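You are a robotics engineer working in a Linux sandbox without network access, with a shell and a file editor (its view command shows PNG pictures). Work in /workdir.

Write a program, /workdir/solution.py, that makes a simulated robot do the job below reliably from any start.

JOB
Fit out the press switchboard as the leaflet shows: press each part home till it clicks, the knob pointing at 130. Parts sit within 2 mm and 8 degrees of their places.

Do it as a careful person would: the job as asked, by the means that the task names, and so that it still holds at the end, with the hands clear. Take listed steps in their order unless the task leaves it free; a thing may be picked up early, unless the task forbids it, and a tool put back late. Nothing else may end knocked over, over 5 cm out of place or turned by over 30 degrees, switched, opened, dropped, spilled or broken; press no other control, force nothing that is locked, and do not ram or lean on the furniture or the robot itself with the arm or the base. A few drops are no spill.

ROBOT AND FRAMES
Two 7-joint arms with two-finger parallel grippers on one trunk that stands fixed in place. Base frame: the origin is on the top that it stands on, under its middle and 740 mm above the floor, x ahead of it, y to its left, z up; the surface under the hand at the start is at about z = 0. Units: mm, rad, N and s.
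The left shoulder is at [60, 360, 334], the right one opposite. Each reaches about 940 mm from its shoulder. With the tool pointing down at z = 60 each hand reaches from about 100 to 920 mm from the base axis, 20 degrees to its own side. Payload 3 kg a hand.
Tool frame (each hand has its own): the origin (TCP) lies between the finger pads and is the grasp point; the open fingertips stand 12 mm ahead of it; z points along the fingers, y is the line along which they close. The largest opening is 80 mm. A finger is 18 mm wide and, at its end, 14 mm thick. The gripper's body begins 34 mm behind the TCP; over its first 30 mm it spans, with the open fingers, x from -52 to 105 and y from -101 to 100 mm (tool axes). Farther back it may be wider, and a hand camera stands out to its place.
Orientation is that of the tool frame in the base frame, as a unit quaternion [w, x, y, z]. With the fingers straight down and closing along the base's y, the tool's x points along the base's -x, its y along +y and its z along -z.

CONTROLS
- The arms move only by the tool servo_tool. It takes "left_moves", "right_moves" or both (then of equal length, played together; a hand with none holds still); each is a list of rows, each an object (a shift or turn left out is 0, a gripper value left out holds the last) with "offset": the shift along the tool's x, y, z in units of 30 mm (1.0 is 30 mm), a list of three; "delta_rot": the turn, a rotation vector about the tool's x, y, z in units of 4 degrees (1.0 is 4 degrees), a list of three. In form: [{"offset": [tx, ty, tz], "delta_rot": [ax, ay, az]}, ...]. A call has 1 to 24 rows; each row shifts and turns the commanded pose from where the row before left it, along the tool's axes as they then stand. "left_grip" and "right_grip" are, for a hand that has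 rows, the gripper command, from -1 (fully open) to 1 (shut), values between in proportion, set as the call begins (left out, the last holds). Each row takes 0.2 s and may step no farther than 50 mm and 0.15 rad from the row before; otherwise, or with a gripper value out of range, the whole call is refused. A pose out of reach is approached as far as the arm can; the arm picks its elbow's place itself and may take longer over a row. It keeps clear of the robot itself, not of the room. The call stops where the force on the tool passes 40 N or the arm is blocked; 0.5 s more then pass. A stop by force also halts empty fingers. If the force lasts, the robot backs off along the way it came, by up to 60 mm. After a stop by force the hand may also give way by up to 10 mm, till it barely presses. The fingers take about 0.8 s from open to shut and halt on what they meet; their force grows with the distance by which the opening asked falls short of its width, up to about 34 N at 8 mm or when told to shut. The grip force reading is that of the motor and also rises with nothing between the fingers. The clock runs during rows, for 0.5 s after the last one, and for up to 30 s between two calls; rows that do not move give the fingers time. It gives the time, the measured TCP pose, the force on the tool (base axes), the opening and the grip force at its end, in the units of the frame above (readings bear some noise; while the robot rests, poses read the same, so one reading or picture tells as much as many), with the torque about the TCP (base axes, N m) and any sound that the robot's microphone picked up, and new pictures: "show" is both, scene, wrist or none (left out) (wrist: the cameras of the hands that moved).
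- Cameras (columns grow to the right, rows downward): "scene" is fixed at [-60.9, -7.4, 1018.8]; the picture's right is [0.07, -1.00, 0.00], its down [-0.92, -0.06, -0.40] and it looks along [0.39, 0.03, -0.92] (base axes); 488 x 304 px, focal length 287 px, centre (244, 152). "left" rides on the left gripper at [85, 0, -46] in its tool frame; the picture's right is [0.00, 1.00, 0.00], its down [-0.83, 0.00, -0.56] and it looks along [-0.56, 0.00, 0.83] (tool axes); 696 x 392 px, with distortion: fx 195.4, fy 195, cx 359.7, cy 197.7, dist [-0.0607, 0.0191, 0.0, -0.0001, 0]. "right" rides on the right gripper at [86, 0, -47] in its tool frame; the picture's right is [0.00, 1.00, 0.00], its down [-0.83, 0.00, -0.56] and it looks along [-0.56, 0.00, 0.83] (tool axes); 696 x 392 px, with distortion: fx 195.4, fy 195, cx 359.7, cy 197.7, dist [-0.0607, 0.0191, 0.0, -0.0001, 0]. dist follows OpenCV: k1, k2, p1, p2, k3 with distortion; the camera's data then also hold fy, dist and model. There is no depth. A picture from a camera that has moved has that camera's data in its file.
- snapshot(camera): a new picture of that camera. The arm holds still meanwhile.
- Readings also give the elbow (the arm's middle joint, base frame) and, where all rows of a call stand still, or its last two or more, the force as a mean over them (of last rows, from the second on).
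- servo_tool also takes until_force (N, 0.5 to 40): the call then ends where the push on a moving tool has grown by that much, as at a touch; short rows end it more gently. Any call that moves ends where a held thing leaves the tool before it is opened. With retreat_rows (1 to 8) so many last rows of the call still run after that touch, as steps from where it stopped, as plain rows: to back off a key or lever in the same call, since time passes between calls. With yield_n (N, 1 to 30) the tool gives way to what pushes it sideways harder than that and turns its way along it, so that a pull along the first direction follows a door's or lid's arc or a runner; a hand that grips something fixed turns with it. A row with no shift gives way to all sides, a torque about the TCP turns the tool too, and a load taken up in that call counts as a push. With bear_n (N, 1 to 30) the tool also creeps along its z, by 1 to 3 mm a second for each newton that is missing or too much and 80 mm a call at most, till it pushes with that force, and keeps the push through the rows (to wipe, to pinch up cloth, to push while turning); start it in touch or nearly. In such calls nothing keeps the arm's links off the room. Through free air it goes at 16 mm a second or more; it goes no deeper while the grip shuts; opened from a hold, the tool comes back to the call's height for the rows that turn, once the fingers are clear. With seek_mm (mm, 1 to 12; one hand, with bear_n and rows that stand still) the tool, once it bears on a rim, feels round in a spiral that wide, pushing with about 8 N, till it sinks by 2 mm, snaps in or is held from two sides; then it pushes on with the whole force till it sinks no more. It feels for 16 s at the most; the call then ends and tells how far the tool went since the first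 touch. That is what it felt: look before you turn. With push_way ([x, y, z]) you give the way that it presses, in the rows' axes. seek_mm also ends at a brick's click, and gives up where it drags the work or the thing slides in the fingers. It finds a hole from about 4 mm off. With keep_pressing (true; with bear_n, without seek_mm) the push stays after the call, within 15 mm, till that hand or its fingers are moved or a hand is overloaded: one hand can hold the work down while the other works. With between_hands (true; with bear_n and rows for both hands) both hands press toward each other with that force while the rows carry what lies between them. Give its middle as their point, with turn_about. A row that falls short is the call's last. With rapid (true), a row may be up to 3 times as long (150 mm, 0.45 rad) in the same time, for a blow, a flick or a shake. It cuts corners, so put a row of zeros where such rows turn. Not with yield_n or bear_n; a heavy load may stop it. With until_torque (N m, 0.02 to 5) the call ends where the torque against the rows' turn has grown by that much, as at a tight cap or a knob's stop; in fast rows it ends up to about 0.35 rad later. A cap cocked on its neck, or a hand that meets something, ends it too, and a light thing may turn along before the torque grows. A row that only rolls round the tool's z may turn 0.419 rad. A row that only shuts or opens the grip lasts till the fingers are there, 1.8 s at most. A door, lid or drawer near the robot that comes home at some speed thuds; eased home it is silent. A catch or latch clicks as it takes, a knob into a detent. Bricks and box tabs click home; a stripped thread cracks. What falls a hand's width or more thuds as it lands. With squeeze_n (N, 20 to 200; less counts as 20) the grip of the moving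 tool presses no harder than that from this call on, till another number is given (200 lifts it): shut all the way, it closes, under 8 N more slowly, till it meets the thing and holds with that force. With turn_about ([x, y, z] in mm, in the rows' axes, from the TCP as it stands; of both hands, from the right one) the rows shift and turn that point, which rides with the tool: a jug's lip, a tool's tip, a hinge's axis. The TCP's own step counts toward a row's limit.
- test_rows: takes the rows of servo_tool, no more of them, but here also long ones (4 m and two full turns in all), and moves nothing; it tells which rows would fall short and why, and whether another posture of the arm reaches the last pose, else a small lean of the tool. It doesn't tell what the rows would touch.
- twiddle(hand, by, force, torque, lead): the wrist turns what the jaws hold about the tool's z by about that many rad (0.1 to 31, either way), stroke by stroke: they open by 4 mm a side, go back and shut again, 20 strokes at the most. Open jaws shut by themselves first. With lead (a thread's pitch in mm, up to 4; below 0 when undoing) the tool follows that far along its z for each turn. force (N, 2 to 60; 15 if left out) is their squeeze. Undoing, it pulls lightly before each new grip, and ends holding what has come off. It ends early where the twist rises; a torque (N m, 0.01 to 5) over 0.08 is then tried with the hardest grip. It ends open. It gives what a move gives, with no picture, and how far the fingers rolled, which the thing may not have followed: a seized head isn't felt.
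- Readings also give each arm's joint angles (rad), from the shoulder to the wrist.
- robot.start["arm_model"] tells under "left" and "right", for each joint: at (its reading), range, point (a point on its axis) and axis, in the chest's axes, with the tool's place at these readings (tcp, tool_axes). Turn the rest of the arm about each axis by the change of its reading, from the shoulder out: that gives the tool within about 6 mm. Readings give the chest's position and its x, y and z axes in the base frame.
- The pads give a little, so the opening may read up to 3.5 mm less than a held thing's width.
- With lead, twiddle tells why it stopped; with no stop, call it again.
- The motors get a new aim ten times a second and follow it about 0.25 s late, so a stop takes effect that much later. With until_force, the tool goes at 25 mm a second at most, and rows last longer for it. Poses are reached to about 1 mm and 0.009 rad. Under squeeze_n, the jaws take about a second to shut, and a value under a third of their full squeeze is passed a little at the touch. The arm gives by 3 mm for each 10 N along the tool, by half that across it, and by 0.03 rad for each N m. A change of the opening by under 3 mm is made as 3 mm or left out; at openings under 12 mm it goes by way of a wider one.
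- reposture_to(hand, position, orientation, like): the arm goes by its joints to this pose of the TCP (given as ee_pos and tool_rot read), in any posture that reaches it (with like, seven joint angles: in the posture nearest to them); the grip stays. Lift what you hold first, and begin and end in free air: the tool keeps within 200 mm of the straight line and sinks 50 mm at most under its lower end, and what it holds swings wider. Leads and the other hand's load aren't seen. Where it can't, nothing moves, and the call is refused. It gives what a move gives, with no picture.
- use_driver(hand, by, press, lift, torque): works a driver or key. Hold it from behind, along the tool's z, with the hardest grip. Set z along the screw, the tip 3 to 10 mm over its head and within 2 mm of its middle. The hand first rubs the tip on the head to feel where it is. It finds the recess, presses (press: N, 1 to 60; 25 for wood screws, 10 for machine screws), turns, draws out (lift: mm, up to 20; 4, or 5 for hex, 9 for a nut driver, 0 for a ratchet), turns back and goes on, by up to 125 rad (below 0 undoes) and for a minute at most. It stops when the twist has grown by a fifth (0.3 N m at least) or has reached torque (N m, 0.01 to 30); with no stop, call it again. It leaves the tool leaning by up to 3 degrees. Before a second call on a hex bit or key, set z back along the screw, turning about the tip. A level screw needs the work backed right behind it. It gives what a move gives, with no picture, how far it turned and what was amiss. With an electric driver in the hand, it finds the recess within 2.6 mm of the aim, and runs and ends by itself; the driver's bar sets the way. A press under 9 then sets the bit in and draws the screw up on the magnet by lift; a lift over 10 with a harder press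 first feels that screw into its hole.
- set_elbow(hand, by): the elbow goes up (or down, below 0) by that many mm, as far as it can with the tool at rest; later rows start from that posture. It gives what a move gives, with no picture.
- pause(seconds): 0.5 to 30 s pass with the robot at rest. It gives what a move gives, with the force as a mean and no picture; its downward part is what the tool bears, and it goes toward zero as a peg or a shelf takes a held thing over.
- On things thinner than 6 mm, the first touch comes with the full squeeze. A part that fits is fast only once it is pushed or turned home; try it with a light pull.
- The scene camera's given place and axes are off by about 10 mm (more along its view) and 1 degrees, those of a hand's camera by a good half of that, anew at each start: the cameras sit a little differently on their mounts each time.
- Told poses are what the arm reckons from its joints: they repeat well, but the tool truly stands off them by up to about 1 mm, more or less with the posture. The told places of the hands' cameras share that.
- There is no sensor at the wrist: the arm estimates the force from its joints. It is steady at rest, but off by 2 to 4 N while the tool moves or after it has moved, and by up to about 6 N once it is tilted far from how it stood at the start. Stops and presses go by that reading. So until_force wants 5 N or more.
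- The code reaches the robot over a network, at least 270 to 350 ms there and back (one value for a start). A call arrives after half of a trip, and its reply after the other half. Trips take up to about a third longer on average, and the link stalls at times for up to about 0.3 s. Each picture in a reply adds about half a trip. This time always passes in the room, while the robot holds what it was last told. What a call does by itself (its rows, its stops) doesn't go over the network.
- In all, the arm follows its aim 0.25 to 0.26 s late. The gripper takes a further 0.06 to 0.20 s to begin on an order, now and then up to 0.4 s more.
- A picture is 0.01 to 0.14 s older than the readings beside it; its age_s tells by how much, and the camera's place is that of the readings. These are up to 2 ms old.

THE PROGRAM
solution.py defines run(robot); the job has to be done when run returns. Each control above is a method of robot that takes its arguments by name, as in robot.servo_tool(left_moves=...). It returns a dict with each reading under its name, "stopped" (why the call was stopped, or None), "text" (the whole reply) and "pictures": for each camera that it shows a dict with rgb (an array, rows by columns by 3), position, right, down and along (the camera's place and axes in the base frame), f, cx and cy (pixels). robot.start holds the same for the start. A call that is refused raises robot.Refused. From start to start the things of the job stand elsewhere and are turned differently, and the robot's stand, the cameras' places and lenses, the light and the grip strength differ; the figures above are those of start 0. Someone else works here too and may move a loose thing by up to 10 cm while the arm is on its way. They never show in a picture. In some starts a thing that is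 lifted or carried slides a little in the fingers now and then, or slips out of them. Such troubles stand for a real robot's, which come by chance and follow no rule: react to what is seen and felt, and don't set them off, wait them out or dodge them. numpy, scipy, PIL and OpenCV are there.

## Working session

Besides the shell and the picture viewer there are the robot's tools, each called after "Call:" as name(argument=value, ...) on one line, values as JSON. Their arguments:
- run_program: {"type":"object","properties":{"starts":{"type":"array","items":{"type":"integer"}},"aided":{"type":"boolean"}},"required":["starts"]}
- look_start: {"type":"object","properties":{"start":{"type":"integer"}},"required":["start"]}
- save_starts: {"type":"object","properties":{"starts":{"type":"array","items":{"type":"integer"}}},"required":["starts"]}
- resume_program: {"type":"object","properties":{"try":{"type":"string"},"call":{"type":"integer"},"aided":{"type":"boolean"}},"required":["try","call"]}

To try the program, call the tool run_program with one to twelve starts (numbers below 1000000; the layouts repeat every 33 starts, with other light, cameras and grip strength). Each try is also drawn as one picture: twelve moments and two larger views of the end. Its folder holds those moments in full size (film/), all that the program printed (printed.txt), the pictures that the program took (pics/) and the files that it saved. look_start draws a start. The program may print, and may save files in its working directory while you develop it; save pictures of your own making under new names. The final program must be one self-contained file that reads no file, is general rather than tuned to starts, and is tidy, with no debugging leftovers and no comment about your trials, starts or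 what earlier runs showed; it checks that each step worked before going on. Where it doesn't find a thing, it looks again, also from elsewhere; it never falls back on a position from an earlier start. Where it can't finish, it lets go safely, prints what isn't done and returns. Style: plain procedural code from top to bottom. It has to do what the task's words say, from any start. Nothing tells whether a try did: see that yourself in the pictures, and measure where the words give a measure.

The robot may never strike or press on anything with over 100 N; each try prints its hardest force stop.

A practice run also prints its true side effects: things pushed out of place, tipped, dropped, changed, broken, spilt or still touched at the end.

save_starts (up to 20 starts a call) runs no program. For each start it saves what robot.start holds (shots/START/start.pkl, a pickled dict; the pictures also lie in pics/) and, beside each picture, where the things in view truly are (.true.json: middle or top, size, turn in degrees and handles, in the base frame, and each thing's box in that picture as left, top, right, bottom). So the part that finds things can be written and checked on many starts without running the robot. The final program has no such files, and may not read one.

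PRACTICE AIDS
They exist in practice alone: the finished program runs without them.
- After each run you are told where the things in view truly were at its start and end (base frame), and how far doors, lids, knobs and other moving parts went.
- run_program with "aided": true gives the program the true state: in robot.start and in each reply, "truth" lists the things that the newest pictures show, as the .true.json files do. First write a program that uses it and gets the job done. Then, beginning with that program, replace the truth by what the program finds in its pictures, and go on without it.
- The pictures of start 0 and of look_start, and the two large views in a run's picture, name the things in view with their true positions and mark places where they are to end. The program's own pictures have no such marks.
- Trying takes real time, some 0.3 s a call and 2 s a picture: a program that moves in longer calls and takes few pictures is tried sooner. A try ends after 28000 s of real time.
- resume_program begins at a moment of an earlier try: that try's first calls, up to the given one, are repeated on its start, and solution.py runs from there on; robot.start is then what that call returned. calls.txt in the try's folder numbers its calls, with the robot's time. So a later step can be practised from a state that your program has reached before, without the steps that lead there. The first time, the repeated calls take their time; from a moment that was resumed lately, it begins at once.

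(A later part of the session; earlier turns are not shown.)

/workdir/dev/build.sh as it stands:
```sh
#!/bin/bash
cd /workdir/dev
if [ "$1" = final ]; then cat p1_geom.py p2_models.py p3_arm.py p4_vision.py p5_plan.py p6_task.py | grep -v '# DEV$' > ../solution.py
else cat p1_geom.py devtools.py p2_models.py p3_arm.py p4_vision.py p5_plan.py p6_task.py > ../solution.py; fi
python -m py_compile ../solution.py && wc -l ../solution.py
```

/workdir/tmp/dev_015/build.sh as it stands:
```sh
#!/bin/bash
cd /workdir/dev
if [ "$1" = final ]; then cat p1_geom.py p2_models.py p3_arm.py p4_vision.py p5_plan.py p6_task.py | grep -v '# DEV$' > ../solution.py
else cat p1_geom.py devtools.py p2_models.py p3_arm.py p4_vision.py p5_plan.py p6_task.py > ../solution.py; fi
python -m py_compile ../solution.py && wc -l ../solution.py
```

```bash
cd /workdir; sed -n 291,540p dev/p4_vision.py
```

```text
    return found


def sightings(job, views, part):
    """Places where the views agree on something of the part's colour and size, each with a score, best first."""
    hue, height, area = LOOKS[part["kind"]]
    found = []
    for number, view in enumerate(views):
        camera = camera_of(job, view)
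        for pixels, raised in itertools.product(patches(job, view, part, [hue]), (False, True)):
            ray, right, down = rays_through(view, camera, pixels.mean(0) + [[0, 0], [1, 0], [0, 1]])
            distance = (camera[2, 3] - height - 50 * raised) / max(-ray[2], 0.05)
            misfit = np.log(len(pixels) * np.linalg.norm(np.cross(right - ray, down - ray)) * distance ** 2 / area) / 0.6
            filled = len(pixels) / (np.pi * cv2.minEnclosingCircle(pixels.astype(np.float32))[1] ** 2)
            quality = np.exp(-misfit ** 2 / 2) * min(1, filled / (0.6 if part["kind"] in ROUND else 0.3)) ** 2
            if hue == "grey":
                brightness = np.median(view["brightness"][pixels[:, 1], pixels[:, 0]])
                quality *= (brightness > 1.54) == (part["kind"] == "fuse")
            if quality > 0.1 and on_panel(job["board"], camera[:3, 3] + ray * distance) == raised:
                found.append([*(camera[:3, 3] + ray * distance), quality, number])
    found, places = np.array(found).reshape(-1, 5), []
    for place in found[:, :3]:
        votes = np.zeros((len(views), 2))
        grounds = ("mat", "wood") + ("panel", "white", "brown") * int(on_panel(job["board"], place))
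        for number, view in enumerate(views):
            camera, own = camera_of(job, view), found[found[:, 4] == number]
            pixel = project(view, camera, place[None])
            weight = min(1, 300 / np.linalg.norm(place - camera[:3, 3])) ** 2 * (unit(camera[:3, 3] - place)[2])
            vote = (own[:, 3] * np.exp(-(np.linalg.norm(own[:, :3] - place, axis=1) / (12 + height)) ** 2)).max(initial=0)
            hidden = seen_at(job, view, pixel, bench_of(job))[0][0] not in grounds
            votes[number] = vote, weight * (vote > 0.1 or (in_picture(view, pixel, 12)[0] and not hidden))
        places.append((votes[:, 0] @ votes[:, 1] / (votes[:, 1].sum() + 0.3), place))
    return best_apart([(score, place) for score, place in places if to_feet(place) > 110])


def edgeless(job, view, part):
    """Where the known things show a level face with no edge near."""
    rows, columns = view["rgb"].shape[:2]
    pixels = lattice(np.arange(0.5, rows, 2), np.arange(0.5, columns, 2))[:, ::-1]
    colours, places = seen_at(job, view, pixels, scenery(job, part))
    level = np.where(np.isin(colours, ("panel", "white", "brown", "mat", "wood")), places[:, 2], np.arange(len(places)))
    level = cv2.resize(level.reshape(-1, (columns + 1) // 2), (columns, rows), interpolation=cv2.INTER_NEAREST)
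    return cv2.morphologyEx(level, cv2.MORPH_GRADIENT, np.ones((5, 5))) < 0.3


def lines_in(view):
    """For each of twelve directions, how clearly each pixel lies on a sharp, straight edge."""
    unlettered = cv2.morphologyEx(tone(cv2.GaussianBlur(view["rgb"], (0, 0), 0.7))[..., 0], cv2.MORPH_CLOSE, np.ones((3, 3)))
    slopes, lines = np.dstack(np.gradient(unlettered)), []
    soft = cv2.GaussianBlur(slopes, (0, 0), 2.5)
    for along, across in about(2, np.arange(12) * np.pi / 12).transpose(0, 2, 1)[:, :2, 1::-1].astype(np.float32):
        streak = np.exp(-((lattice(*[np.arange(-7, 8)] * 2) @ np.transpose([along / 6, across / 0.8])) ** 2).sum(1))
        step, shade, noise = (np.abs(cv2.filter2D(image, -1, streak.reshape(15, 15) / streak.sum()))
                              for image in (slopes @ across, soft @ across, np.abs(slopes @ along)))
        lines.append(1 - 1 / (1 + (200 * np.maximum(step - shade - noise, 0)) ** 2))
    return np.array(lines)


def line_sightings(job, views, part):
    """Places on the panel where near views agree on many unexplained lines, for a part of the panel's colour."""
    places = carry(job["board"], lattice(np.arange(-92, 93, 4), np.arange(-136, 137, 4), [PANEL_TOP + 20]))
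    total, count = np.zeros((2, len(places)))
    for view in views:
        camera = camera_of(job, view)
        pixels = project(view, camera, places)
        near = in_picture(view, pixels, 10) & (np.linalg.norm(places - camera[:3, 3], axis=1) < 300)
        if near.any():
            density = cv2.GaussianBlur(lines_in(view).max(0) * edgeless(job, view, part), (0, 0), 10)
            total, count = total + near * np.log(sample(density, pixels[None])[0] + 0.01), count + near
    scores = np.exp((total - 1) / (count + 0.3))
    return best_apart([(3 * (score - 0.08), place) for score, place in zip(scores, places) if score > 0.1])


@functools.cache
def creases(kind):
    """For each edge of a part made of boxes, its two ends and the normals of the faces that meet there."""
    sides = [np.roll(np.diag([1, a, b]), axis, 1) for axis in range(3) for a, b in lattice((-1, 1), (-1, 1))]
    return np.array([[*(frame[:3, 3] + (half - 0.5) * (end * along + one + two) for end in (-1, 1)), one, two]
                     for frame, half in part_blocks(kind, pose()) for along, one, two in sides])


def on_lines(job, views, lines, blur, edges, frames):
    """For each of some poses, the share of the edges in sight that lies on the views' lines, and their length."""
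    found, whole = np.zeros((2, len(frames)))
    for view, layers in zip(views, lines):
        camera, layers = camera_of(job, view), np.array([cv2.GaussianBlur(layer, (0, 0), blur) for layer in layers])
        eyes = np.einsum("ni,nij->nj", camera[:3, 3] - frames[:, :3, 3], frames[:, :3, :3])
        facing = np.maximum(*(eyes @ edges[:, k].T - (edges[:, 0] * edges[:, k]).sum(1) for k in (2, 3))) > 0
        a, b = (project(view, camera, edges[:, k] @ frames[:, :3, :3].transpose(0, 2, 1) + frames[:, None, :3, 3]) for k in (0, 1))
        way = np.round(np.arctan2((b - a)[..., 1], (b - a)[..., 0]) * 12 / np.pi).astype(int) % 12
        length = np.linalg.norm(b - a, axis=2) * facing
        for share in np.arange(0.1, 1, 0.2):
            spots = np.clip(a + share * (b - a) + 0.5, 0, np.subtract(layers.shape[:0:-1], 1)).astype(int)
            found += (layers[way, spots[..., 1], spots[..., 0]] * length).sum(1) / 5
        whole += length.sum(1)
    return found / whole, whole


def sunk_in(job, kind, frames):
    """How deep a part in some poses would stick in the switchboard."""
    points = creases(kind)[:24, :2].mean(1) if kind == "fuse" else SHAPES[kind][0]["points"]
    placed = points @ np.swapaxes(frames[..., :3, :3], -1, -2) + frames[..., None, :3, 3]
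    return -clearance(placed, [bounds(shape, job["board"]) for shape in [PANEL] + FITTINGS], far=0)


def line_poses(job, views, lines, kind, place):
    """Poses near a place in which a long part made of boxes lies on the views' lines; its long axis is sought first."""
    axes = about(2, np.arange(400) * np.pi * (3 - 5 ** 0.5)) @ about(1, np.arcsin(np.linspace(0, 1, 400)))
    rod, middle = np.array([[(-20, 0, 0), (20, 0, 0), (0, 1, 0), (0, -1, 0)]]), pose(HULLS[kind]["middle"])
    shares, lengths = on_lines(job, views, lines, 12, rod, np.array([pose(place, rot) for rot in axes]))
    frames = []
    for _ in range(2):
        best = axes[(shares * lengths ** 0.5).argmax()]
        shares[np.abs(axes[:, :, 0] @ best[:, 0]) > 0.85] = 0
        frames += [pose(place, best @ about(0, roll)) @ inverse(middle) for roll in np.arange(12) * np.pi / 6]
    scatter = np.random.default_rng(0).normal(size=(600, 6)) * [9, 9, 9, 0.2, 0.1, 0.1] * (np.arange(600) > 0)[:, None]
    for blur, count, width, keep in ((3, 600, 1, 24), (2, 150, 0.35, 24), (1.2, 150, 0.17, 12)):
        steps = middle @ [pose(step[:3], turn(step[3:])) for step in width * scatter[:count]] @ inverse(middle)
        tries = np.array(frames)[:, None] @ steps
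        shares, lengths = on_lines(job, views, lines, blur, creases(kind), tries.reshape(-1, 4, 4))
        merits = (shares * lengths ** 0.5).reshape(-1, count) / np.exp((sunk_in(job, kind, tries) / (4 + 2 * blur)) ** 2)
        frames = [tries[k, merits[k].argmax()] for k in np.argsort(-merits.max(1))[:keep]]
    return frames


def touching_planes(job, views, part, place):
    """Planes (normal, offset) through the cameras that touch the part's patch near a place."""
    planes = []
    for view in views:
        camera = camera_of(job, view)
        distance = np.linalg.norm(place - camera[:3, 3])
        ahead = (place - camera[:3, 3]) / distance
        hues = [LOOKS[part["kind"]][0]] + ["yellow"] * ("lamp" in part["kind"])
        rays = [rays_through(view, camera, pixels) for pixels in patches(job, view, part, hues)]
        spreads = [np.linalg.norm(ray - ahead, axis=1) * distance / HULLS[part["kind"]]["radius"] for ray in rays]
        weights = [np.exp(-spread ** 2).sum() for spread in spreads]
        rays = [ray[spread < 1.5] for ray, spread, weight in zip(rays, spreads, weights) if weight > max(5, max(weights) / 4)]
        rays = np.vstack(rays + [np.zeros((0, 3))])
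        if len(rays):
            sides = np.array([turn(ahead * a) @ unit(np.cross(ahead, [1, 0.3, 0])) for a in np.arange(16) * np.pi / 8])
            normals = unit(sides - ((rays @ sides.T) / (rays @ ahead)[:, None]).max(0)[:, None] * ahead)
            planes.append(np.column_stack([normals, normals @ camera[:3, 3]]))
    return planes


def rough_poses(kind, planes, count):
    """Different poses in which the part's coloured body touches the planes best."""
    body = [shape["points"] for shape in SHAPES[kind] if shape["colour"] == SHAPES[kind][0]["colour"] or "lamp" in kind]
    points = solid(np.vstack(body), None)["points"].astype(np.float32)
    heights = np.linspace(-1, 1, 400)
    axes = about(2, np.arange(400) * np.pi * (3 - 5 ** 0.5)) @ about(1, np.arccos(heights))
    spins = about(2, np.zeros(1) if kind in ROUND else np.arange(18) * np.pi / 18)
    rots = (axes[:, None] @ spins).reshape(-1, 3, 3)
    normals = planes[:, :3]
    room = planes[:, 3] - np.array([((normal @ rots).astype(np.float32) @ points.T).max(1) for normal in normals]).T
    weight = np.ones_like(room)
    for _ in range(5):
        system = np.einsum("rm,mij->rij", weight, normals[:, :, None] * normals[:, None]) + 1e-6 * np.eye(3)
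        places = np.linalg.solve(system, ((weight * room) @ normals)[..., None])[..., 0]
        weight = 1 / (1 + ((places @ normals.T - room) / 2) ** 2)
    cost, found = -np.log(weight).sum(1), []
    for _ in range(count):
        best = cost.argmin()
        found.append(pose(places[best], rots[best]))
        for variant in lookalikes(kind, found[-1]):
            alike = (rots * variant[:3, :3]).sum(1)
            cost[alike[:, 2] > 0.93 if kind in ROUND else alike.sum(1) > 2.85] = np.inf
    return found


def lookalikes(kind, at):
    """Poses in which the part's body has the same outline, or nearly."""
    middle, quarters = pose(SHAPES[kind][0]["middle"]), np.arange(4) * np.pi / 2
    flips = quarters if kind == "cover" else (0, np.pi) if kind in ("relay", "timer", "knob") else (0,)
    spins = quarters if kind == "timer" else (0,) if kind in ROUND else (0, np.pi)
    return [at @ middle @ pose(rot=about(1, flip) @ about(2, spin)) @ inverse(middle) for flip in flips for spin in spins]


def pointer_turned(job, views, at):
    """The knob's pose, turned about its axis so that its pointer lies on the brightest streak of its top."""
    angles = np.radians(np.arange(0, 360, 2))
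    streaks = carry(at, lattice(np.arange(4, 14), (0, -3.2, 3.2), [20]) @ about(2, angles).transpose(0, 2, 1))
    score = np.zeros(len(angles))
    for view in views:
        camera = camera_of(job, view)
        facing = max(0, unit(camera[:3, 3] - carry(at, [0, 0, 20])) @ at[:3, 2])
        values = tone(sample(view["rgb"], project(view, camera, streaks)))[..., 0].reshape(len(angles), -1, 3)
        score += facing * np.median(values[..., 0] - values[..., 1:].max(2), axis=1)
    return at @ pose(rot=about(2, angles[score.argmax()]))


def resting_poses(board, kind, at):
    """The poses in which the part could lie flat where it is, the most alike first."""
    ways, middle = rest_ways(kind, -at[2, :3]), middle_of(kind, at)
    return [laid(kind, at[:3, :3], way, middle, ground_under(board, middle)) for way in ways[np.argsort(ways @ at[2, :3])]]


def settled_fit(job, views, part, at, reaches):
    """A fit of the whole part, held flat on the ground unless the edges show that it leans."""
    kind, others = part["kind"], scenery(job, part)
    free = fit(job, views, SHAPES[kind], at, others, reaches)
    flat = resting_poses(job["board"], kind, free[0])[0]
    if gap(flat, free[0])[1] > 0.2 or abs(middle_of(kind, flat)[2] - middle_of(kind, free[0])[2]) > 1.9:
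        return free
    flat = fit(job, views, SHAPES[kind], flat, others, (2, 2), np.diag([30, 30, 0.5, 0.004, 0.004, 1]))
    return (*flat[:2], max(flat[2], free[2]) + 8) if flat[1] > free[1] - 0.04 else free


def pose_from_views(job, views, part, place, guess=None):
    """The part's pose near a place or a guess, from two or more views, and the share of its outline that they confirm."""
    kind, others = part["kind"], scenery(job, part)
    planes = touching_planes(job, views, part, place)
    starts = rough_poses(kind, np.vstack(planes), 6) if len(planes) > 1 else []
    guesses, strange = [] if guess is None else [guess], None
    if kind in ROUND and starts:
        starts += resting_poses(job["board"], kind, starts[0])
    if kind == "fuse" and on_panel(job["board"], place, 30):
        lines = [lines_in(view) for view in views]
        starts += line_poses(job, views, lines, kind, place)
        strange = [layers * edgeless(job, view, part) for view, layers in zip(views, lines)]
    if kind == "knob" and on_panel(job["board"], place):
        leans = [about(2, k * np.pi / 3) @ about(1, lean) for lean in (0.3, 0.9, 1.5) for k in range(6)]
        guesses += [pose(place, rot) @ pose(-HULLS[kind]["middle"]) for rot in leans]
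    plain = SHAPES[kind][:{"relay": 1, "timer": 1, "knob": 3, "cover": 1}.get(kind)]
    rough = [fit(job, views, plain, at, others, (5, 3, 2)) for at in starts]
    rough += [fit(job, views, plain, at, others, (10, 7, 5, 3, 2)) for at in guesses]
    rough = [result for result in rough if sunk_in(job, kind, result[0]) < 6]
    if strange:
        rough = [result for result in rough if not on_panel(job["board"], middle_of(kind, result[0]))
                 or on_lines(job, views, strange, 1, creases(kind), result[0][None])[0] > 0.055]
    if not rough:
        return None, 0
    rough.sort(key=lambda result: -result[2])
    options = [at for result in rough[:5 if kind == "knob" else 1] for at in lookalikes(kind, result[0])]
    if kind == "knob":
        options = [pointer_turned(job, views, at) for at in options]
    reaches = (5, 3, 2) if kind == "cover" else (2, 2)
    results = sorted((settled_fit(job, views, part, at, reaches) for at in options), key=lambda result: -result[2])
    job["dev"] = [round(r[2]) for r in results if r is results[0] or gap(r[0], results[0][0])[1] > 0.4]  # DEV
    return results[0][:2]
```

```bash
cd /workdir; cat dev/p5_plan.py
```

```text
# ---------------------------------------------------------------- choosing grips

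# Where a part can be taken: the axis along which the jaws close and two corners of what lies between them.
LAMP_GRIPS = [(1, (-4, -10.7, 0), (4, 10.7, 14)), (2, (-4.5, -4.5, -11), (4.5, 4.5, 18))]
GRIPS = {"fuse": [(0, (-22, -6.5, 8), (22, 6.5, 25)), (0, (-30, -11, 0), (30, 11, 8)), (1, (-20, -7.2, 8), (20, 7.2, 25)),
                  (1, (-28, -12, 0), (28, 12, 8)), (2, (-12, -6.5, 0), (12, 6.5, 26))],
         "relay": [(0, (-18, -13, 2), (18, 13, 40)), (1, (-16, -15, 2), (16, 15, 40))]
         + [(2, (x - 4, y - 4, -11), (x + 4, y + 4, 42)) for x, y in RELAY_PINS],
         "timer": [(0, (-22, -20, 2), (22, 20, 54)), (1, (-20, -22, 2), (20, 22, 54))]
         + [(2, (x - 4, y - 4, -11), (x + 4, y + 4, 56)) for x, y in TIMER_PINS],
         "red lamp": LAMP_GRIPS, "green lamp": LAMP_GRIPS,
         "knob": [(1, (-4, -16, 0), (4, 16, 16)), (2, (-10, -10, 0), (10, 10, 20))],
         "cover": [(0, (-14.5, -29, 0), (14.5, 29, 22)), (1, (-14, -29.5, 0), (14, 29.5, 22))]}
# A grasp: the tool's pose in the part's frame and at the pick, the width held, the opening that clears the whole
# part, and a number shared by the grasps that differ by a shift alone.
GRASP = np.dtype([("tool", float, (4, 4)), ("pick", float, (4, 4)), ("width", float), ("spread", float),
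                  ("cost", float), ("family", int)])
FLOOR = [block([-500, -500, -50], [500, 500, 0])]
LIFT, HOVER = 85.0, 45.0


@functools.cache
def grasp_table(kind):
    """All ways to hold a part; they cost less the more of the pads bears on it and the nearer to its middle."""
    cells, points, found = lattice(np.arange(-8.5, 9), [0], np.arange(-8.5, 9)), HULLS[kind]["points"], []
    for axis, low, high in GRIPS[kind]:
        middle, half, face = np.add(low, high) / 2, np.subtract(high, low) / 2, np.arange(3) != axis
        closing, across = np.eye(3)[axis], np.eye(3)[face]
        centres = middle + lattice(*(np.linspace(-h - 3, h + 3, 11 + 2 * (h > 6)) for h in half[face])) @ across
        in_the_way = [shape["points"] for shape in SHAPES[kind]
                      if np.abs(shape["points"][:, axis] - middle[axis]).max() > half[axis] + 2]
        spread = min(80, 2 * np.abs(points[:, axis] - middle[axis]).max() + 11)
        for lean, roll in itertools.product(np.radians(np.arange(0, 360, 4)), (1, -1)):
            ahead = [np.sin(lean), -np.cos(lean)] @ across
            rot = np.column_stack([np.cross(roll * closing, ahead), roll * closing, ahead])
            spots = centres[:, None] + cells @ rot.T
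            touch = np.all(np.abs(spots - middle) < half, axis=2)
            area = np.maximum(touch.sum(1), 1)
            off = (spots * touch[..., None]).sum(1) / area[:, None] - SHAPES[kind][0]["middle"]
            good = (area > 58) & ((centres - 3 * ahead) @ ahead - (points @ ahead).min() < 28)
            for solid_points in in_the_way:
                over = (spots > solid_points.min(0) - 1.5) & (spots < solid_points.max(0) + 1.5)
                good &= ~over[..., face].all(2).any(1)
            grasps = np.zeros(good.sum(), GRASP)
            grasps["tool"] = pose(rot=rot)
            grasps["tool"][:, :3, 3] = centres[good] - 3 * ahead
            grasps["cost"] = (110 / area + np.abs(off) @ (face / [6, 6, 30]))[good] + (axis == 2)
            grasps["width"], grasps["spread"], grasps["family"] = 2 * half[axis], spread, len(found)
            found.append(grasps)
    return np.concatenate(found)


def tightness(tools, widths, spreads, blocks):
    """How little room the hand has at each of some tool poses; infinite where it might touch something."""
    costs, widths, spreads = np.broadcast_arrays(np.full(len(tools), np.inf), widths, spreads)
    downward = (tools[:, 2, 2] < -0.15) & (np.abs(tools[:, 2, 1]) < 0.55) & off_feet(tools)
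    for width, spread in set(zip(widths[downward], spreads[downward])):
        which = np.nonzero(downward & (widths == width) & (spreads == spread))[0]
        shut, body = hand_points(width)
        fingers = np.vstack([shut, hand_points(spread)[0]])
        costs[which] = 0
        for points, least, enough, weight in ((fingers[::19], 1.3, 2, 0), (body[::13], 4, 5, 0), (fingers, 1.3, 4, 1), (body, 4, 14, 1)):
            if len(which):
                placed = points @ tools[which, :3, :3].transpose(0, 2, 1) + tools[which, None, :3, 3]
                room = clearance(placed, blocks, far=enough)
                costs[which] += np.where(room > least, weight * ((enough - room) / (enough - least)) ** 2, np.inf)
                which = which[room > least]
    return costs


def cheapest(grasps, extra):
    """The grasps that remain possible once a cost is added to each, the cheapest first."""
    grasps = grasps[np.isfinite(extra)]
    grasps["cost"] += extra[np.isfinite(extra)]
    return grasps[np.argsort(grasps["cost"])]


def distinct(grasps):
    return grasps[np.sort(np.unique(grasps["family"], return_index=True)[1])]


def pickings(kind, at, blocks):
    """The grasps that can take a part where it lies. Round parts are taken from any side, and jaws that would
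    have to close on a slant may also close on the level."""
    spins = [0.0]
    if kind in ROUND:
        spins = np.arctan2(-at[2, 1], -at[2, 0]) + np.arange(6 if abs(at[2, 2]) > 0.7 else 1) * np.pi / 6
    found, middle = [], middle_of(kind, at)
    for spin, axis in itertools.product(spins, range(3)):
        frame, table = at @ pose(rot=about(2, spin)), grasp_table(kind)
        closing = frame[:3, axis]
        slant = np.arcsin(np.clip(closing[2], -1, 1))
        for righted in ([] if abs(slant) > 0.6 else [0] if abs(slant) < 0.1 else [0, 1]):
            stance = nudged(frame, np.append([0, 0, 0], righted * slant * unit(np.cross(UP, closing))), middle)
            grasps = table[(np.abs(table["tool"][:, axis, 1]) > 0.5) & (table["tool"][:, :3, 2] @ stance[2, :3] < -0.15)]
            grasps["pick"], grasps["tool"] = stance @ grasps["tool"], pose(rot=about(2, spin)) @ grasps["tool"]
            grasps["family"] += 10000 * len(found)
            grasps["cost"] += 2 * righted
            found.append(grasps)
    grasps = np.concatenate(found)
    return cheapest(grasps, tightness(grasps["pick"], grasps["width"], grasps["spread"], blocks))


def puttings(grasps, target, blocks, seated):
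    """Those of some grasps that can also let go of the part at a target; upright ones cost less."""
    tools = target @ grasps["tool"]
    spreads = grasps["width"] + 8 if seated else grasps["spread"]
    return cheapest(grasps, tightness(tools, grasps["width"], spreads, blocks) + (1 + tools[:, 2, 2]) * (3 if seated else 1))


def failures(job, hand, tool):
    """How often a hand has already failed at about this tool pose."""
    return sum(arm == hand and np.all(np.less(gap(at, tool), (15, 0.3))) for arm, at in job["failed"])


def ways_down(job, hand, tool, height, blocks):
    """The postures from which an arm can come down on a tool pose from a height, and how hard that is in each."""
    key = hand, height, *(tool[:3] * [20, 20, 20, 0.1]).round().ravel()
    if key not in job["ways"]:
        joints, costs = rated_postures(hand, [shifted(tool, height * UP), tool], blocks)
        easy = costs < costs.min(initial=np.inf) + 5
        job["ways"][key] = joints[easy], costs[easy] / 2 + 4 * failures(job, hand, tool)
    return job["ways"][key]


def easiest_leg(job, legs, blocks, hands, seated, worst=np.inf):
    """Of some (cost, grasp, pick, target), the one that an arm does most easily; None if there is none below worst."""
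    best = None
    for (cost, grasp, pick, target), hand in itertools.product(sorted(legs, key=lambda leg: leg[0]), hands):
        if cost >= worst:
            break
        ends, end_costs = ways_down(job, hand, target @ grasp["tool"], HOVER if seated else LIFT, blocks)
        if cost + end_costs.min(initial=np.inf) >= worst:
            continue
        starts, start_costs = (ends, np.zeros(len(ends))) if pick is None else ways_down(job, hand, pick, LIFT, blocks)
        sweeps = np.linalg.norm((starts[:, None] - ends) * [0.7, 1, 0.7, 1, 1, 1, 0.5], axis=2)
        costs = cost + start_costs[:, None] + end_costs + 0.8 * np.maximum(0, sweeps - 1.5)
        if costs.min(initial=np.inf) < worst:
            worst, (i, j) = costs.min(), np.unravel_index(costs.argmin(), costs.shape)
            best = {"hand": hand, "grasp": grasp, "pick": pick, "target": target, "postures": (starts[i], ends[j]),
                    "cost": worst, "seated": seated}
    return best


def seat_poses(job, kind):
    """The poses in which a part fits the next free seat of its kind."""
    seat = next(seat for wanted, seat in job["to do"] if wanted == kind)
    count = {"fuse": 2, "cover": 2, "red lamp": 20, "green lamp": 20}.get(kind, 1)
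    return [job["board"] @ pose(seat, about(2, 2 * np.pi * k / count)) for k in range(count)]


def seating_legs(job, kind, grasps, blocks):
    """The ways to seat a part in some grasps; the knob is best held so that the camera sees its pointer."""
    if kind == "knob":
        facing = unit((grasps["tool"] @ CAMERA)[:, :3, 3] - 20 * UP)[:, 2]
        grasps = cheapest(grasps, 10 * np.maximum(0, 0.6 - facing))
    return [(grasp["cost"], grasp, grasp["pick"], target) for target in seat_poses(job, kind)
            for grasp in distinct(puttings(grasps, target, blocks, True))]


def standing(blocks, ground=MAT_TOP):
    """The blocks that rise above some ground."""
    return [(frame, half) for frame, half in blocks if frame[2, 3] + np.abs(frame[2, :3]) @ half > ground + 5]


def free_spots(job, kind, blocks):
    """Roomy places on the mat or the bench, well off the mat's edge and the arms' feet, some in easy reach of each arm."""
    places = lattice(np.arange(-240, 101, 20), np.arange(-440, 461, 20), [0])
    beyond = (np.abs(places[:, :2]) - [140, 380]).max(1)
    places[:, 2] = MAT_TOP * (beyond < 0)
    places = carry(job["board"], places[np.abs(beyond) > HULLS[kind]["radius"] + 25 * (beyond > 0) + 5])
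    room = clearance(places[:, None] + 10 * UP, standing(blocks) + job["reserved"], far=130)
    distances = [np.linalg.norm((places - SHOULDER[hand])[:, :2], axis=1) for hand in HANDS]
    usable, spots = (room > HULLS[kind]["radius"] + 10) & (np.minimum(*distances) > 245), []
    for distance in distances:
        merit = np.where(usable, room - np.maximum(0, np.abs(distance - 440) - 120), -np.inf)
        for _ in range(6):
            best = merit.argmax()
            spots += [places[best]] * bool(merit[best] > -300 and not any((places[best] == spot).all() for spot in spots))
            merit[np.linalg.norm(places - places[best], axis=1) < 90] = -np.inf
    return spots


def carrying_cost(job, *places):
    """A cost for the length of a way, and more for its stretch over the switchboard."""
    way = carry(inverse(job["board"]), np.linspace(places[:-1], places[1:], 20))
    over = np.all(np.abs(way[..., :2]) < [115, 160], axis=2).mean(0)
    return np.linalg.norm(np.diff(places, axis=0), axis=1) @ (0.0007 + 0.003 * over)


def layings(job, kind, grasps, way, down, blocks, hands):
    """For a part that is to rest on way instead of down: its pose on the floor, the pose to let go in, some grasps.

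    Where the hand can't turn it all the way, it is left to tip over by the rest.
    """
    flat = laid(kind, np.eye(3), way, np.zeros(3), 0.0)
    for lowest in unit([way, way.round(), way + 0.2 * down, way + 0.4 * down]):
        release = laid(kind, flat[:3, :3], lowest, np.zeros(3), 0.0)
        found = (grasp for grasp in distinct(puttings(grasps, release, FLOOR, False))
                 if any((ways_down(job, hand, grasp["pick"], LIFT, blocks)[1] < 6).any() for hand in hands))
        found = [grasp for k, grasp in zip(range(37), found) if k in (0, 1, 2, 3, 6, 10, 16, 24, 36)]
        if found or way @ down < -0.5:
            break
    found = np.array(found, GRASP)
    found["cost"] += 5 * gap(flat, release)[1]
    return flat, release, found


def best_laying(job, part, grasps, blocks, hands, worst):
    """The leg that lays the part down where it is best taken to its seat from, or else on another face or spot."""
    kind, down = part["kind"], -part["pose"][2, :3]
    moves = np.array([pose(spot, about(2, yaw)) for spot in free_spots(job, kind, blocks) for yaw in np.arange(12) * np.pi / 6])
    here, seat = part["pose"][:3, 3], seat_poses(job, kind)[0][:3, 3]
    detours = np.array([carrying_cost(job, here, at[:3, 3], seat) for at in moves]) - carrying_cost(job, here, seat)
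    options = []
    for way in rest_ways(kind, down):
        flat, release, firsts = layings(job, kind, grasps, way, down, blocks, hands)
        if not len(firsts):
            continue
        onward, seconds = seating_legs(job, kind, pickings(kind, flat, FLOOR), blocks), []
        for hand in job["hands"]:
            legs = [(cost, grasp, None, target) for cost, grasp, _, target in onward]
            for _ in range(3):
                leg = easiest_leg(job, legs, blocks, [hand], True)
                seconds += [leg] * bool(leg)
                legs = [other_leg for other_leg in legs if leg and other_leg[1]["family"] != leg["grasp"]["family"]]
        both = np.concatenate([firsts, np.array([leg["grasp"] for leg in seconds], GRASP)])
        tools = [release @ grasp["tool"] for grasp in firsts] + [flat @ leg["grasp"]["tool"] for leg in seconds]
        extra = np.array([tightness(moves @ tool, width, spread, blocks) - tightness(tool[None], width, spread, FLOOR)
                          for tool, width, spread in zip(tools, both["width"], both["spread"])]).T
        extra[:, :len(firsts)] += detours[:, None]
        for at, costs in zip(moves, extra + both["cost"]):
            there = [(cost, grasp, grasp["pick"], at @ release) for cost, grasp in zip(costs, firsts)]
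            onward = [(cost, leg["grasp"], at @ flat @ leg["grasp"]["tool"], leg["target"]) for cost, leg in zip(costs[len(firsts):], seconds)]
            stuck = 18 + 4 * (way @ down > 0.9)
            options.append((costs[:len(firsts)].min() + costs[len(firsts):].min(initial=stuck), there, onward, stuck))
    best, weighed = None, 0
    for least, there, onward, stuck in sorted(options, key=lambda option: option[0]):
        weighed += best is not None
        if least >= worst or (weighed > 150 and best["onward"]):
            break
        second = easiest_leg(job, onward, blocks, job["hands"], True, worst - min(leg[0] for leg in there))
        rest = second["cost"] if second else stuck
        first = easiest_leg(job, there, blocks, hands, False, worst - rest)
        if first:
            worst = first["cost"] + rest
            best = {**first, "cost": worst, "onward": second}
    return best


def plan_leg(job, part, grasps=None, hands=None, may_seat=True):
    """What to do next with a part, or with one that a hand holds in a given grasp: seat it, or lay it down anew."""
    blocks, hands, job["ways"] = obstacles(job, part), hands or job["hands"], {}
    for give in (0, 20, 45):
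        if grasps is None or not len(grasps):
            grasps = pickings(part["kind"], part["pose"], obstacles(job, part, give))
    due = may_seat and part["kind"] == job["to do"][0][0]
    direct = easiest_leg(job, seating_legs(job, part["kind"], grasps, blocks), blocks, hands, True) if due else None
    if cost_of(direct) < 7:
        return direct
    return best_laying(job, part, grasps, blocks, hands, cost_of(direct)) or direct


def slides(job, part, blocks):
    """The straight ways on which a part can slide, as (merit, shift): the roomier their end, the better.

    A round part would roll away if it fell over an edge.
    """
    points = np.vstack([carry(frame, half * lattice(*[np.linspace(-1, 1, 5)] * 3))
                        for frame, half in part_blocks(part["kind"], part["pose"])])
    middle, walls = middle_of(part["kind"], part["pose"]), standing(blocks, points[:, 2].min())
    shifts = np.arange(0, 121, 8)[:, None] * about(2, np.arange(24) * np.pi / 12)[:, None, :, 0]
    room = clearance(points + shifts[:, :, None], walls)
    free = np.logical_and.accumulate(room > np.clip(room[:, :1] - 0.5, -3, 1), axis=1)
    shifts = shifts[:, 3::3][free[:, 3::3]]
    shifts = shifts[np.all(np.abs(carry(inverse(job["board"]), middle + shifts)[:, :2] - [-60, 0]) < [230, 470], axis=1)]
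    if not len(shifts):
        return []
    merits = clearance((middle + shifts)[:, None], walls + job["reserved"], far=80) + np.minimum(to_feet(middle + shifts), 260)
    falls = [ground_under(job["board"], middle) > ground_under(job["board"], middle + shift + 20 * unit(shift)) + 5 for shift in shifts]
    merits -= 0.1 * np.linalg.norm(shifts, axis=1) + 200 * np.array(falls) * (part["kind"] in ROUND)
    return sorted(zip(merits, shifts), key=lambda slide: -slide[0])


def push_starts(part, way):
    """Tool poses just behind a part from which the closed fingers can push it one way, and their costs."""
    middle, points = middle_of(part["kind"], part["pose"]), carry(part["pose"], HULLS[part["kind"]]["points"])
    rows = lattice((0, 0.2, 0.45, 0.8), np.arange(8) * np.pi / 4, np.arange(12) * np.pi / 6, (3, 17), (0, -11, 11))
    tilt, bearing, yaw, height, aside = rows[(rows[:, 0] > 0) | (rows[:, 1] == 0)].T
    heading = about(2, np.arctan2(way[1], way[0]))
    tools = np.tile(np.eye(4), (len(tilt), 1, 1))
    rots = tools[:, :3, :3] = heading @ about(2, bearing) @ about(1, tilt) @ about(2, yaw - bearing) @ about(0, np.pi)
    tools[:, :3, 3] = middle - 6 * rots[:, :, 2] + aside[:, None] * heading[:, 1] - 18 * way
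    tools[:, 2, 3] = points[:, 2].min() + height - (rots[:, 2] @ hand_points(0)[0].T).min(1)
    own = part_blocks(part["kind"], part["pose"])
    touching = reached = ~np.isfinite(tightness(tools, 0, 0, own))
    for _ in range(13):
        tools[touching, :3, 3] -= 4 * way
        touching = touching.copy()
        touching[touching] = ~np.isfinite(tightness(tools[touching], 0, 0, own))
    costs = 4 * (1 - np.cos(tilt)) + np.abs(np.sin(2 * yaw)) + height / 8 + np.abs(aside) / 6
    return tools[reached & ~touching], costs[reached & ~touching]


def shoving(job, starts, costs, shift, blocks):
    """The easiest way to push along a shift from one of some tool poses; None if there is none."""
    for share in np.linspace(0, 1, int(np.linalg.norm(shift) / 16) + 2):
        tools = starts.copy()
        tools[:, :3, 3] += share * shift
        extra = tightness(tools, 0, 0, blocks)
        starts, costs = starts[np.isfinite(extra)], (costs + extra / 3)[np.isfinite(extra)]
    best = None
    for k, hand in itertools.product(np.argsort(costs)[:100], job["hands"]):
        if costs[k] + 1 >= cost_of(best):
            break
        tools = [shifted(starts[k], by) for by in (LIFT * UP, 0, shift, shift + LIFT * UP)]
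        joints, strains = rated_postures(hand, tools, blocks)
        cost = costs[k] + strains.min(initial=np.inf) / 2 + 4 * failures(job, hand, starts[k])
        if cost < cost_of(best):
            best = {"hand": hand, "pick": starts[k], "shift": shift, "postures": [joints[strains.argmin()]], "cost": cost}
    return best


def plan_shove(job, part):
    """A push that leaves a part where it is easier to take; None if there is none."""
    blocks, kind, legs = obstacles(job, part), part["kind"], []
    starts = functools.cache(lambda way: push_starts(part, np.array(way)))
    lowest = carry(part["pose"], HULLS[kind]["points"])[:, 2].min()
    for merit, shift in slides(job, part, blocks)[:60]:
        leg = shoving(job, *starts(tuple(unit(shift).round(4))), shift, blocks)
        if leg:
            end = shifted(part["pose"], shift + (ground_under(job["board"], middle_of(kind, part["pose"]) + shift) - lowest) * UP)
            takes = [(grasp["cost"], grasp, None, end) for grasp in distinct(pickings(kind, end, blocks))]
            ease = min(15, cost_of(easiest_leg(job, takes, blocks, job["hands"], False, 15)))
            legs.append({**leg, "target": end, "cost": leg["cost"] + ease - merit / 15})
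            log(job, "  slide", shift, "merit %.0f ease %.1f" % (merit, ease), describe(job, leg)) if job.get("talk") else 0  # DEV
        if len(legs) == 8:
            break
    return min(legs, key=cost_of, default=None)


def cost_of(leg):
    return leg["cost"] if leg else np.inf


def loose_parts(job):
    return [part for part in job["parts"] if part["pose"] is not None and not part["seated"]]


def in_the_way(job, part, worst):
    """The loose parts that block a much easier plan for a part; the room that this plan needs is kept free."""
    wish = plan_leg({**job, "parts": [thing for thing in job["parts"] if thing["seated"]]}, part)
    if cost_of(wish) + 3 >= worst:
        return []
    last = wish.get("onward") or wish
    tools, grasps = np.array([wish["pick"], last["target"] @ last["grasp"]["tool"]]), np.array([wish["grasp"], last["grasp"]], GRASP)
    job["reserved"] += [block([-52, -102, -116], [108, 102, 12], tool @ pose(40 * UP * k)) for tool in tools for k in (0, -1)]
    costs = [(tightness(tools, grasps["width"], grasps["spread"], part_blocks(thing["kind"], thing["pose"])).sum(), thing)
             for thing in loose_parts(job) if thing is not part]
    return [thing for cost, thing in costs if cost > 1]


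def leg_or_shove(job, part, leg):
    """A push in place of a leg, where there is none or the part has been missed twice running."""
    return leg if leg and part["misses"] % 3 < 2 else plan_shove(job, part) or leg


def next_leg(job, kind):
    """The part to move next, with its leg: one of this kind, or one that is in its way."""
    wanted = [part for part in loose_parts(job) if part["kind"] == kind]
    plans = sorted(((part, plan_leg(job, part)) for part in wanted), key=lambda plan: cost_of(plan[1]) + 3 * plan[0]["misses"])
    log(job, "plans", kind, [describe(job, leg) for _, leg in plans])  # DEV
    least = min((cost_of(leg) for _, leg in plans), default=0)
    blockers = ((blocker, plan_leg(job, blocker)) for part in wanted if least > 9 for blocker in in_the_way(job, part, least))
    for part, leg in itertools.chain(blockers, plans):
        leg = leg_or_shove(job, part, leg)
        if part["kind"] != kind or (leg and "shift" in leg): log(job, "clearing", part["kind"], describe(job, leg))  # DEV
        if leg:
            return part, leg
    return None, None
```

```bash
cd /workdir; dev/build.sh final; cp solution.py tmp/final_preview.py; dev/build.sh; awk '{ if (length($0) > 125) print FILENAME": "FNR": "length($0) }' tmp/final_preview.py | wc -l; awk '{ if (length($0) > 130) print FNR": "length($0)": "$0 }' tmp/final_preview.py; cat > tmp/lint.py <<'E'
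import ast, sys, re
src = open(sys.argv[1]).read(); tree = ast.parse(src)
loads = {n.id for n in ast.walk(tree) if isinstance(n, ast.Name) and isinstance(n.ctx, ast.Load)}
for n in tree.body:
    if isinstance(n, ast.FunctionDef):
        if n.name not in loads and n.name != "run": print("unused function", n.name)
        l = {m.id for m in ast.walk(n) if isinstance(m, ast.Name) and isinstance(m.ctx, ast.Load)}
        s = {m.id for m in ast.walk(n) if isinstance(m, ast.Name) and isinstance(m.ctx, ast.Store)} | {a.arg for a in n.args.args}
        for v in s - l - {"_"}: print("unused in", n.name, v)
    elif isinstance(n, ast.Assign):
        for m in ast.walk(n):
            if isinstance(m, ast.Name) and isinstance(m.ctx, ast.Store) and m.id not in loads: print("unused global", m.id)
names = {n.name for n in tree.body if isinstance(n, ast.FunctionDef)}
import builtins
alldef = names | {m.id for m in ast.walk(tree) if isinstance(m, ast.Name) and isinstance(m.ctx, ast.Store)} | {a.arg for m in ast.walk(tree) if isinstance(m, (ast.FunctionDef, ast.Lambda)) for a in m.args.args + [x for x in (m.args.vararg, m.args.kwarg) if x]} | set(dir(builtins)) | {"np","cv2","functools","itertools","ConvexHull","cKDTree","Rotation"}
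print("undefined", loads - alldef)
lines = src.split("\n")
for i, l in enumerate(lines):
    if l.startswith(("def ", "@", "# ----")) and not (lines[i-1].startswith("@")):
        blank = 0
        while lines[i-1-blank] == "": blank += 1
        if blank != 2 and not lines[i-1-blank].startswith("# ----"): print("spacing", i+1, blank, l)
print(len(lines), "lines; max len", max(map(len, lines)))
E
python tmp/lint.py tmp/final_preview.py; grep -n "#" tmp/final_preview.py | grep -v "# -----"
```

```text
2065 ../solution.py
2119 ../solution.py
18
1049: 131:         a, b = (project(view, camera, edges[:, k] @ frames[:, :3, :3].transpose(0, 2, 1) + frames[:, None, :3, 3]) for k in (0, 1))
1263: 137:         for points, least, enough, weight in ((fingers[::19], 1.3, 2, 0), (body[::13], 4, 5, 0), (fingers, 1.3, 4, 1), (body, 4, 14, 1)):
1435: 143:             onward = [(cost, leg["grasp"], at @ flat @ leg["grasp"]["tool"], leg["target"]) for cost, leg in zip(costs[len(firsts):], seconds)]
1481: 136:     falls = [ground_under(job["board"], middle) > ground_under(job["board"], middle + shift + 20 * unit(shift)) + 5 for shift in shifts]
1556: 133:     tools, grasps = np.array([wish["pick"], last["target"] @ last["grasp"]["tool"]]), np.array([wish["grasp"], last["grasp"]], GRASP)
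2045: 135:            "parts": [{"kind": kind, "pose": None, "guess": None, "doubted": False, "misses": 0, "seated": False} for kind, _ in SEATS]}
undefined set()
spacing 270 1 # ---------------------------------------------------------------- the arms' geometry
spacing 674 3 # ---------------------------------------------------------------- pictures
2066 lines; max len 143
148:# Each part in its own frame: the origin on the face that it sits on, the axes those of the switchboard.
166:# How each part shows from afar: its hue, the height of its middle and its area.
170:# The directions, in a part's own frame, that point down when it lies on a flat top.
177:# The switchboard's frame lies on the table under its middle. The seats stand in the leaflet's order.
280:# Balls (x, y, z, radius) that cover the links, each in the frame that it rides on.
681:# Gloss fades a colour along a curve in the plane of the two hue axes.
1204:# Where a part can be taken: the axis along which the jaws close and two corners of what lies between them.
1215:# A grasp: the tool's pose in the part's frame and at the pick, the width held, the opening that clears the whole
1216:# part, and a number shared by the grasps that differ by a shift alone.
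1583:# Where the camera is held and what it is turned to, in the switchboard's frame, for the left hand; mirrored for the right.
```

```bash
cd /workdir; awk '{ if (length($0) > 120) print FNR": "$0 }' tmp/final_preview.py; cat dev/ed.py dev/devtools.py dev/sum.py
```

```text
145:     return [lathe([(22, 0), (20.3, 13.5), (18, 16.5), (13, 18)], colour), lathe([(12.2, 0), (12.2, -9.5), (10, -11)], "brass")]
567:     """Postures, the goal last, that carry the tool low and in short steps round the arm's foot; None if there are none."""
709:     view = {"hand": hand, "rgb": picture["rgb"].astype(np.float32), "told": told, "tool": told @ job["camera to tool"][hand],
749:         (FINGER, view["tool"] @ pose([0, side * view["width"] / 2, 0], about(2, (side < 0) * np.pi))) for side in (-1, 1)]
790:         found.append(np.column_stack([a + (b - a) * share, unit(b - a), np.full((count, 2), (number, run[-1] / count))]))
798:     depth, hit = (v.reshape(4, -1) for v in cast(groups, camera[:3, 3], rays_through(view, camera, probes).reshape(-1, 3)))
891:         match = cv2.matchTemplate(sample(tones, project(view, camera, carry(frame, field))), pattern, cv2.TM_CCOEFF_NORMED)
973:             misfit = np.log(len(pixels) * np.linalg.norm(np.cross(right - ray, down - ray)) * distance ** 2 / area) / 0.6
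989:             vote = (own[:, 3] * np.exp(-(np.linalg.norm(own[:, :3] - place, axis=1) / (12 + height)) ** 2)).max(initial=0)
1008:     unlettered = cv2.morphologyEx(tone(cv2.GaussianBlur(view["rgb"], (0, 0), 0.7))[..., 0], cv2.MORPH_CLOSE, np.ones((3, 3)))
1049:         a, b = (project(view, camera, edges[:, k] @ frames[:, :3, :3].transpose(0, 2, 1) + frames[:, None, :3, 3]) for k in (0, 1))
1081:         merits = (shares * lengths ** 0.5).reshape(-1, count) / np.exp((sunk_in(job, kind, tries) / (4 + 2 * blur)) ** 2)
1097:         rays = [ray[spread < 1.5] for ray, spread, weight in zip(rays, spreads, weights) if weight > max(5, max(weights) / 4)]
1136:     return [at @ middle @ pose(rot=about(1, flip) @ about(2, spin)) @ inverse(middle) for flip in flips for spin in spins]
1155:     return [laid(kind, at[:3, :3], way, middle, ground_under(board, middle)) for way in ways[np.argsort(ways @ at[2, :3])]]
1170:     """The part's pose near a place or a guess, from two or more views, and the share of its outline that they confirm."""
1206: GRIPS = {"fuse": [(0, (-22, -6.5, 8), (22, 6.5, 25)), (0, (-30, -11, 0), (30, 11, 8)), (1, (-20, -7.2, 8), (20, 7.2, 25)),
1263:         for points, least, enough, weight in ((fingers[::19], 1.3, 2, 0), (body[::13], 4, 5, 0), (fingers, 1.3, 4, 1), (body, 4, 14, 1)):
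1296:             grasps = table[(np.abs(table["tool"][:, axis, 1]) > 0.5) & (table["tool"][:, :3, 2] @ stance[2, :3] < -0.15)]
1309:     return cheapest(grasps, tightness(tools, grasps["width"], spreads, blocks) + (1 + tools[:, 2, 2]) * (3 if seated else 1))
1368:     """Roomy places on the mat or the bench, well off the mat's edge and the arms' feet, some in easy reach of each arm."""
1380:             spots += [places[best]] * bool(merit[best] > -300 and not any((places[best] == spot).all() for spot in spots))
1413:     moves = np.array([pose(spot, about(2, yaw)) for spot in free_spots(job, kind, blocks) for yaw in np.arange(12) * np.pi / 6])
1435:             onward = [(cost, leg["grasp"], at @ flat @ leg["grasp"]["tool"], leg["target"]) for cost, leg in zip(costs[len(firsts):], seconds)]
1477:     shifts = shifts[np.all(np.abs(carry(inverse(job["board"]), middle + shifts)[:, :2] - [-60, 0]) < [230, 470], axis=1)]
1480:     merits = clearance((middle + shifts)[:, None], walls + job["reserved"], far=80) + np.minimum(to_feet(middle + shifts), 260)
1481:     falls = [ground_under(job["board"], middle) > ground_under(job["board"], middle + shift + 20 * unit(shift)) + 5 for shift in shifts]
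1521:             best = {"hand": hand, "pick": starts[k], "shift": shift, "postures": [joints[strains.argmin()]], "cost": cost}
1533:             end = shifted(part["pose"], shift + (ground_under(job["board"], middle_of(kind, part["pose"]) + shift) - lowest) * UP)
1556:     tools, grasps = np.array([wish["pick"], last["target"] @ last["grasp"]["tool"]]), np.array([wish["grasp"], last["grasp"]], GRASP)
1557:     job["reserved"] += [block([-52, -102, -116], [108, 102, 12], tool @ pose(40 * UP * k)) for tool in tools for k in (0, -1)]
1558:     costs = [(tightness(tools, grasps["width"], grasps["spread"], part_blocks(thing["kind"], thing["pose"])).sum(), thing)
1571:     plans = sorted(((part, plan_leg(job, part)) for part in wanted), key=lambda plan: cost_of(plan[1]) + 3 * plan[0]["misses"])
1573:     blockers = ((blocker, plan_leg(job, blocker)) for part in wanted if least > 9 for blocker in in_the_way(job, part, least))
1583: # Where the camera is held and what it is turned to, in the switchboard's frame, for the left hand; mirrored for the right.
1590:                 [((-60, 520, 330), (-60, 520, 0)), ((-220, 170, 330), (-250, 170, 0)), ((120, 240, 300), (200, 220, 0))]]
1620:             fits = [fit(job, [view], SWITCHBOARD, shifted(level, way * view["told"][:3, 2]), ground, (20, 14, 10, 7, 5, 3, 2))
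1660:     return views + [{**view, "told": shifted(view["told"], shift), "tool": shifted(view["tool"], shift)} for view in more]
1678:             order.append(min(ways, key=lambda way: way[0] + 8 * max([np.cos(way[1] - taken[1]) for taken in order] + [0])))
1680:         choices.append((sum(way[0] for way in order[:3]) + 6 * max(0, 4 - len(order)) + 3 * is_parked(job, hand), hand, order))
1729:             seen = sightings(job, views, part) + (line_sightings(job, views, part) if stage and part["kind"] == "fuse" else [])
1867:     others = [(UNDERLAY + [TABLE], known), (SHAPES[part["kind"]], view["tool"] @ inverse(grasp))] + scenery(job, part)[1:]
1869:     far = fit(job, [view], SWITCHBOARD, known, others, (20, 14, 10, 7, 5, 3, 2), np.diag([20, 20, 0.3, 0.001, 0.001, 0.1]))
1916:     hold_still(job, hand, 10, bear_n=8 if part["kind"] == "knob" else 12, seek_mm=width, push_way=(-tool[2, :3]).tolist())
2043:     job = {"robot": robot, "now": robot.start, "heard": [], "failed": [], "board": None, "hands": HANDS, "to do": list(SEATS),
2044:            "held": dict.fromkeys(HANDS), "shift": dict.fromkeys(HANDS, np.zeros(3)), "mount": dict.fromkeys(HANDS, pose()),
2045:            "parts": [{"kind": kind, "pose": None, "guess": None, "doubted": False, "misses": 0, "seated": False} for kind, _ in SEATS]}
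2047:     job["camera to tool"] = {hand: inverse(told_camera(robot.start["pictures"][hand])) @ job["aim"][hand] for hand in HANDS}
def sub(f,a,b,cnt=1):
    f='/workdir/dev/'+f; s=open(f).read(); assert a in s,(f,a); open(f,'w').write(s.replace(a,b,cnt))
def between(f,a,b,new):
    f='/workdir/dev/'+f; s=open(f).read(); i=s.index(a); j=s.index(b,i) if b else len(s); open(f,'w').write(s[:i]+new+s[j:])


import pickle, time as _time  # DEV
np.set_printoptions(precision=1, suppress=True, linewidth=170)  # DEV
NAMES = {'fuse': 'fuse', 'relay': 'relay', 'timer': 'timer', 'red lamp': 'red pilot', 'green lamp': 'green pilot', 'knob': 'knob', 'cover': 'cover'}  # DEV
def log(job, *words):  # DEV
    with open("log.txt", "a") as f: print("[%.0f|%.0f|v%d]" % (job["now"]["time"], _time.process_time(), job.get("count", 0)), *words, file=f)  # DEV
def keep_view(job, view):  # DEV
    job["count"] = job.get("count", 0) + 1  # DEV
    with open("views.pkl", "ab") as f: pickle.dump(({**view, "rgb": view["rgb"].astype(np.uint8)}, {k: job[k] for k in ("board", "mount", "shift", "held", "now", "aim", "camera to tool", "to do")} | {"parts": [{k: v for k, v in p.items() if k != "views"} for p in job["parts"]], "now": {k: v for k, v in job["now"].items() if k != "pictures"}}), f)  # DEV
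def brief(a, b):  # DEV
    return "%s %s" % (a[:3, 3] - b[:3, 3], np.degrees(turn_vector(a[:3, :3] @ b[:3, :3].T)))  # DEV
def describe(job, w):  # DEV
    f = lambda t: '%s%.0f' % ('c' if t[2, 0] < 0 else 'b', np.degrees(np.arccos(-t[2, 2]))) if t is not None else '-'  # DEV
    if not w: return "none"  # DEV
    if "shift" in w: return "%s pushing %s cost %.1f %s z %.0f" % (w["hand"], w["shift"], w["cost"], f(w["pick"]), w["pick"][2, 3])  # DEV
    b = w['target'] @ w['grasp']['tool']  # DEV
    s = '%s w%.0f cost %.1f %s>%s az%.0f' % (w['hand'], w['grasp']['width'], w['cost'], f(w['pick']), f(b), np.degrees(np.arctan2(-b[1, 2], -b[0, 2])))  # DEV
    return s + (' lay %s %s THEN %s' % (carry(inverse(job['board']), w['target'][:3, 3]).round(), -w['target'][2, :3], describe(job, w['onward'])) if 'onward' in w else '')  # DEV
"""sum.py NNN: short account of the unusual events in a batch of runs"""
import sys,glob,re
pat=sys.argv[2] if len(sys.argv)>2 else r"gave up|SLID|replan|no path|glide failed|swing stopped|passed its limit|'none'|plans \w+( lamp)? \[\]|clearing|pushing|left the tool|Traceback|stuck"
for f in sorted(glob.glob('/workdir/runs/%s_*/log.txt'%sys.argv[1]),key=lambda f:int(re.search(r'start(\d+)',f).group(1))):
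    L=open(f).read().splitlines()
    print('==',f.split('/')[-2],'picks',sum('lifted' in l for l in L),'inserts',sum('at lead' in l for l in L),'presses',sum('pressed' in l for l in L),'refused',sum('refused' in l for l in L),L[-1].split(']')[0]+']',open(f.replace('log.txt','printed.txt')).read().strip()[-70:])
    for l in [l for l in L if re.search(pat,l)][:12]: print('   ',' '.join(l.replace('array(','').split())[:170])
```

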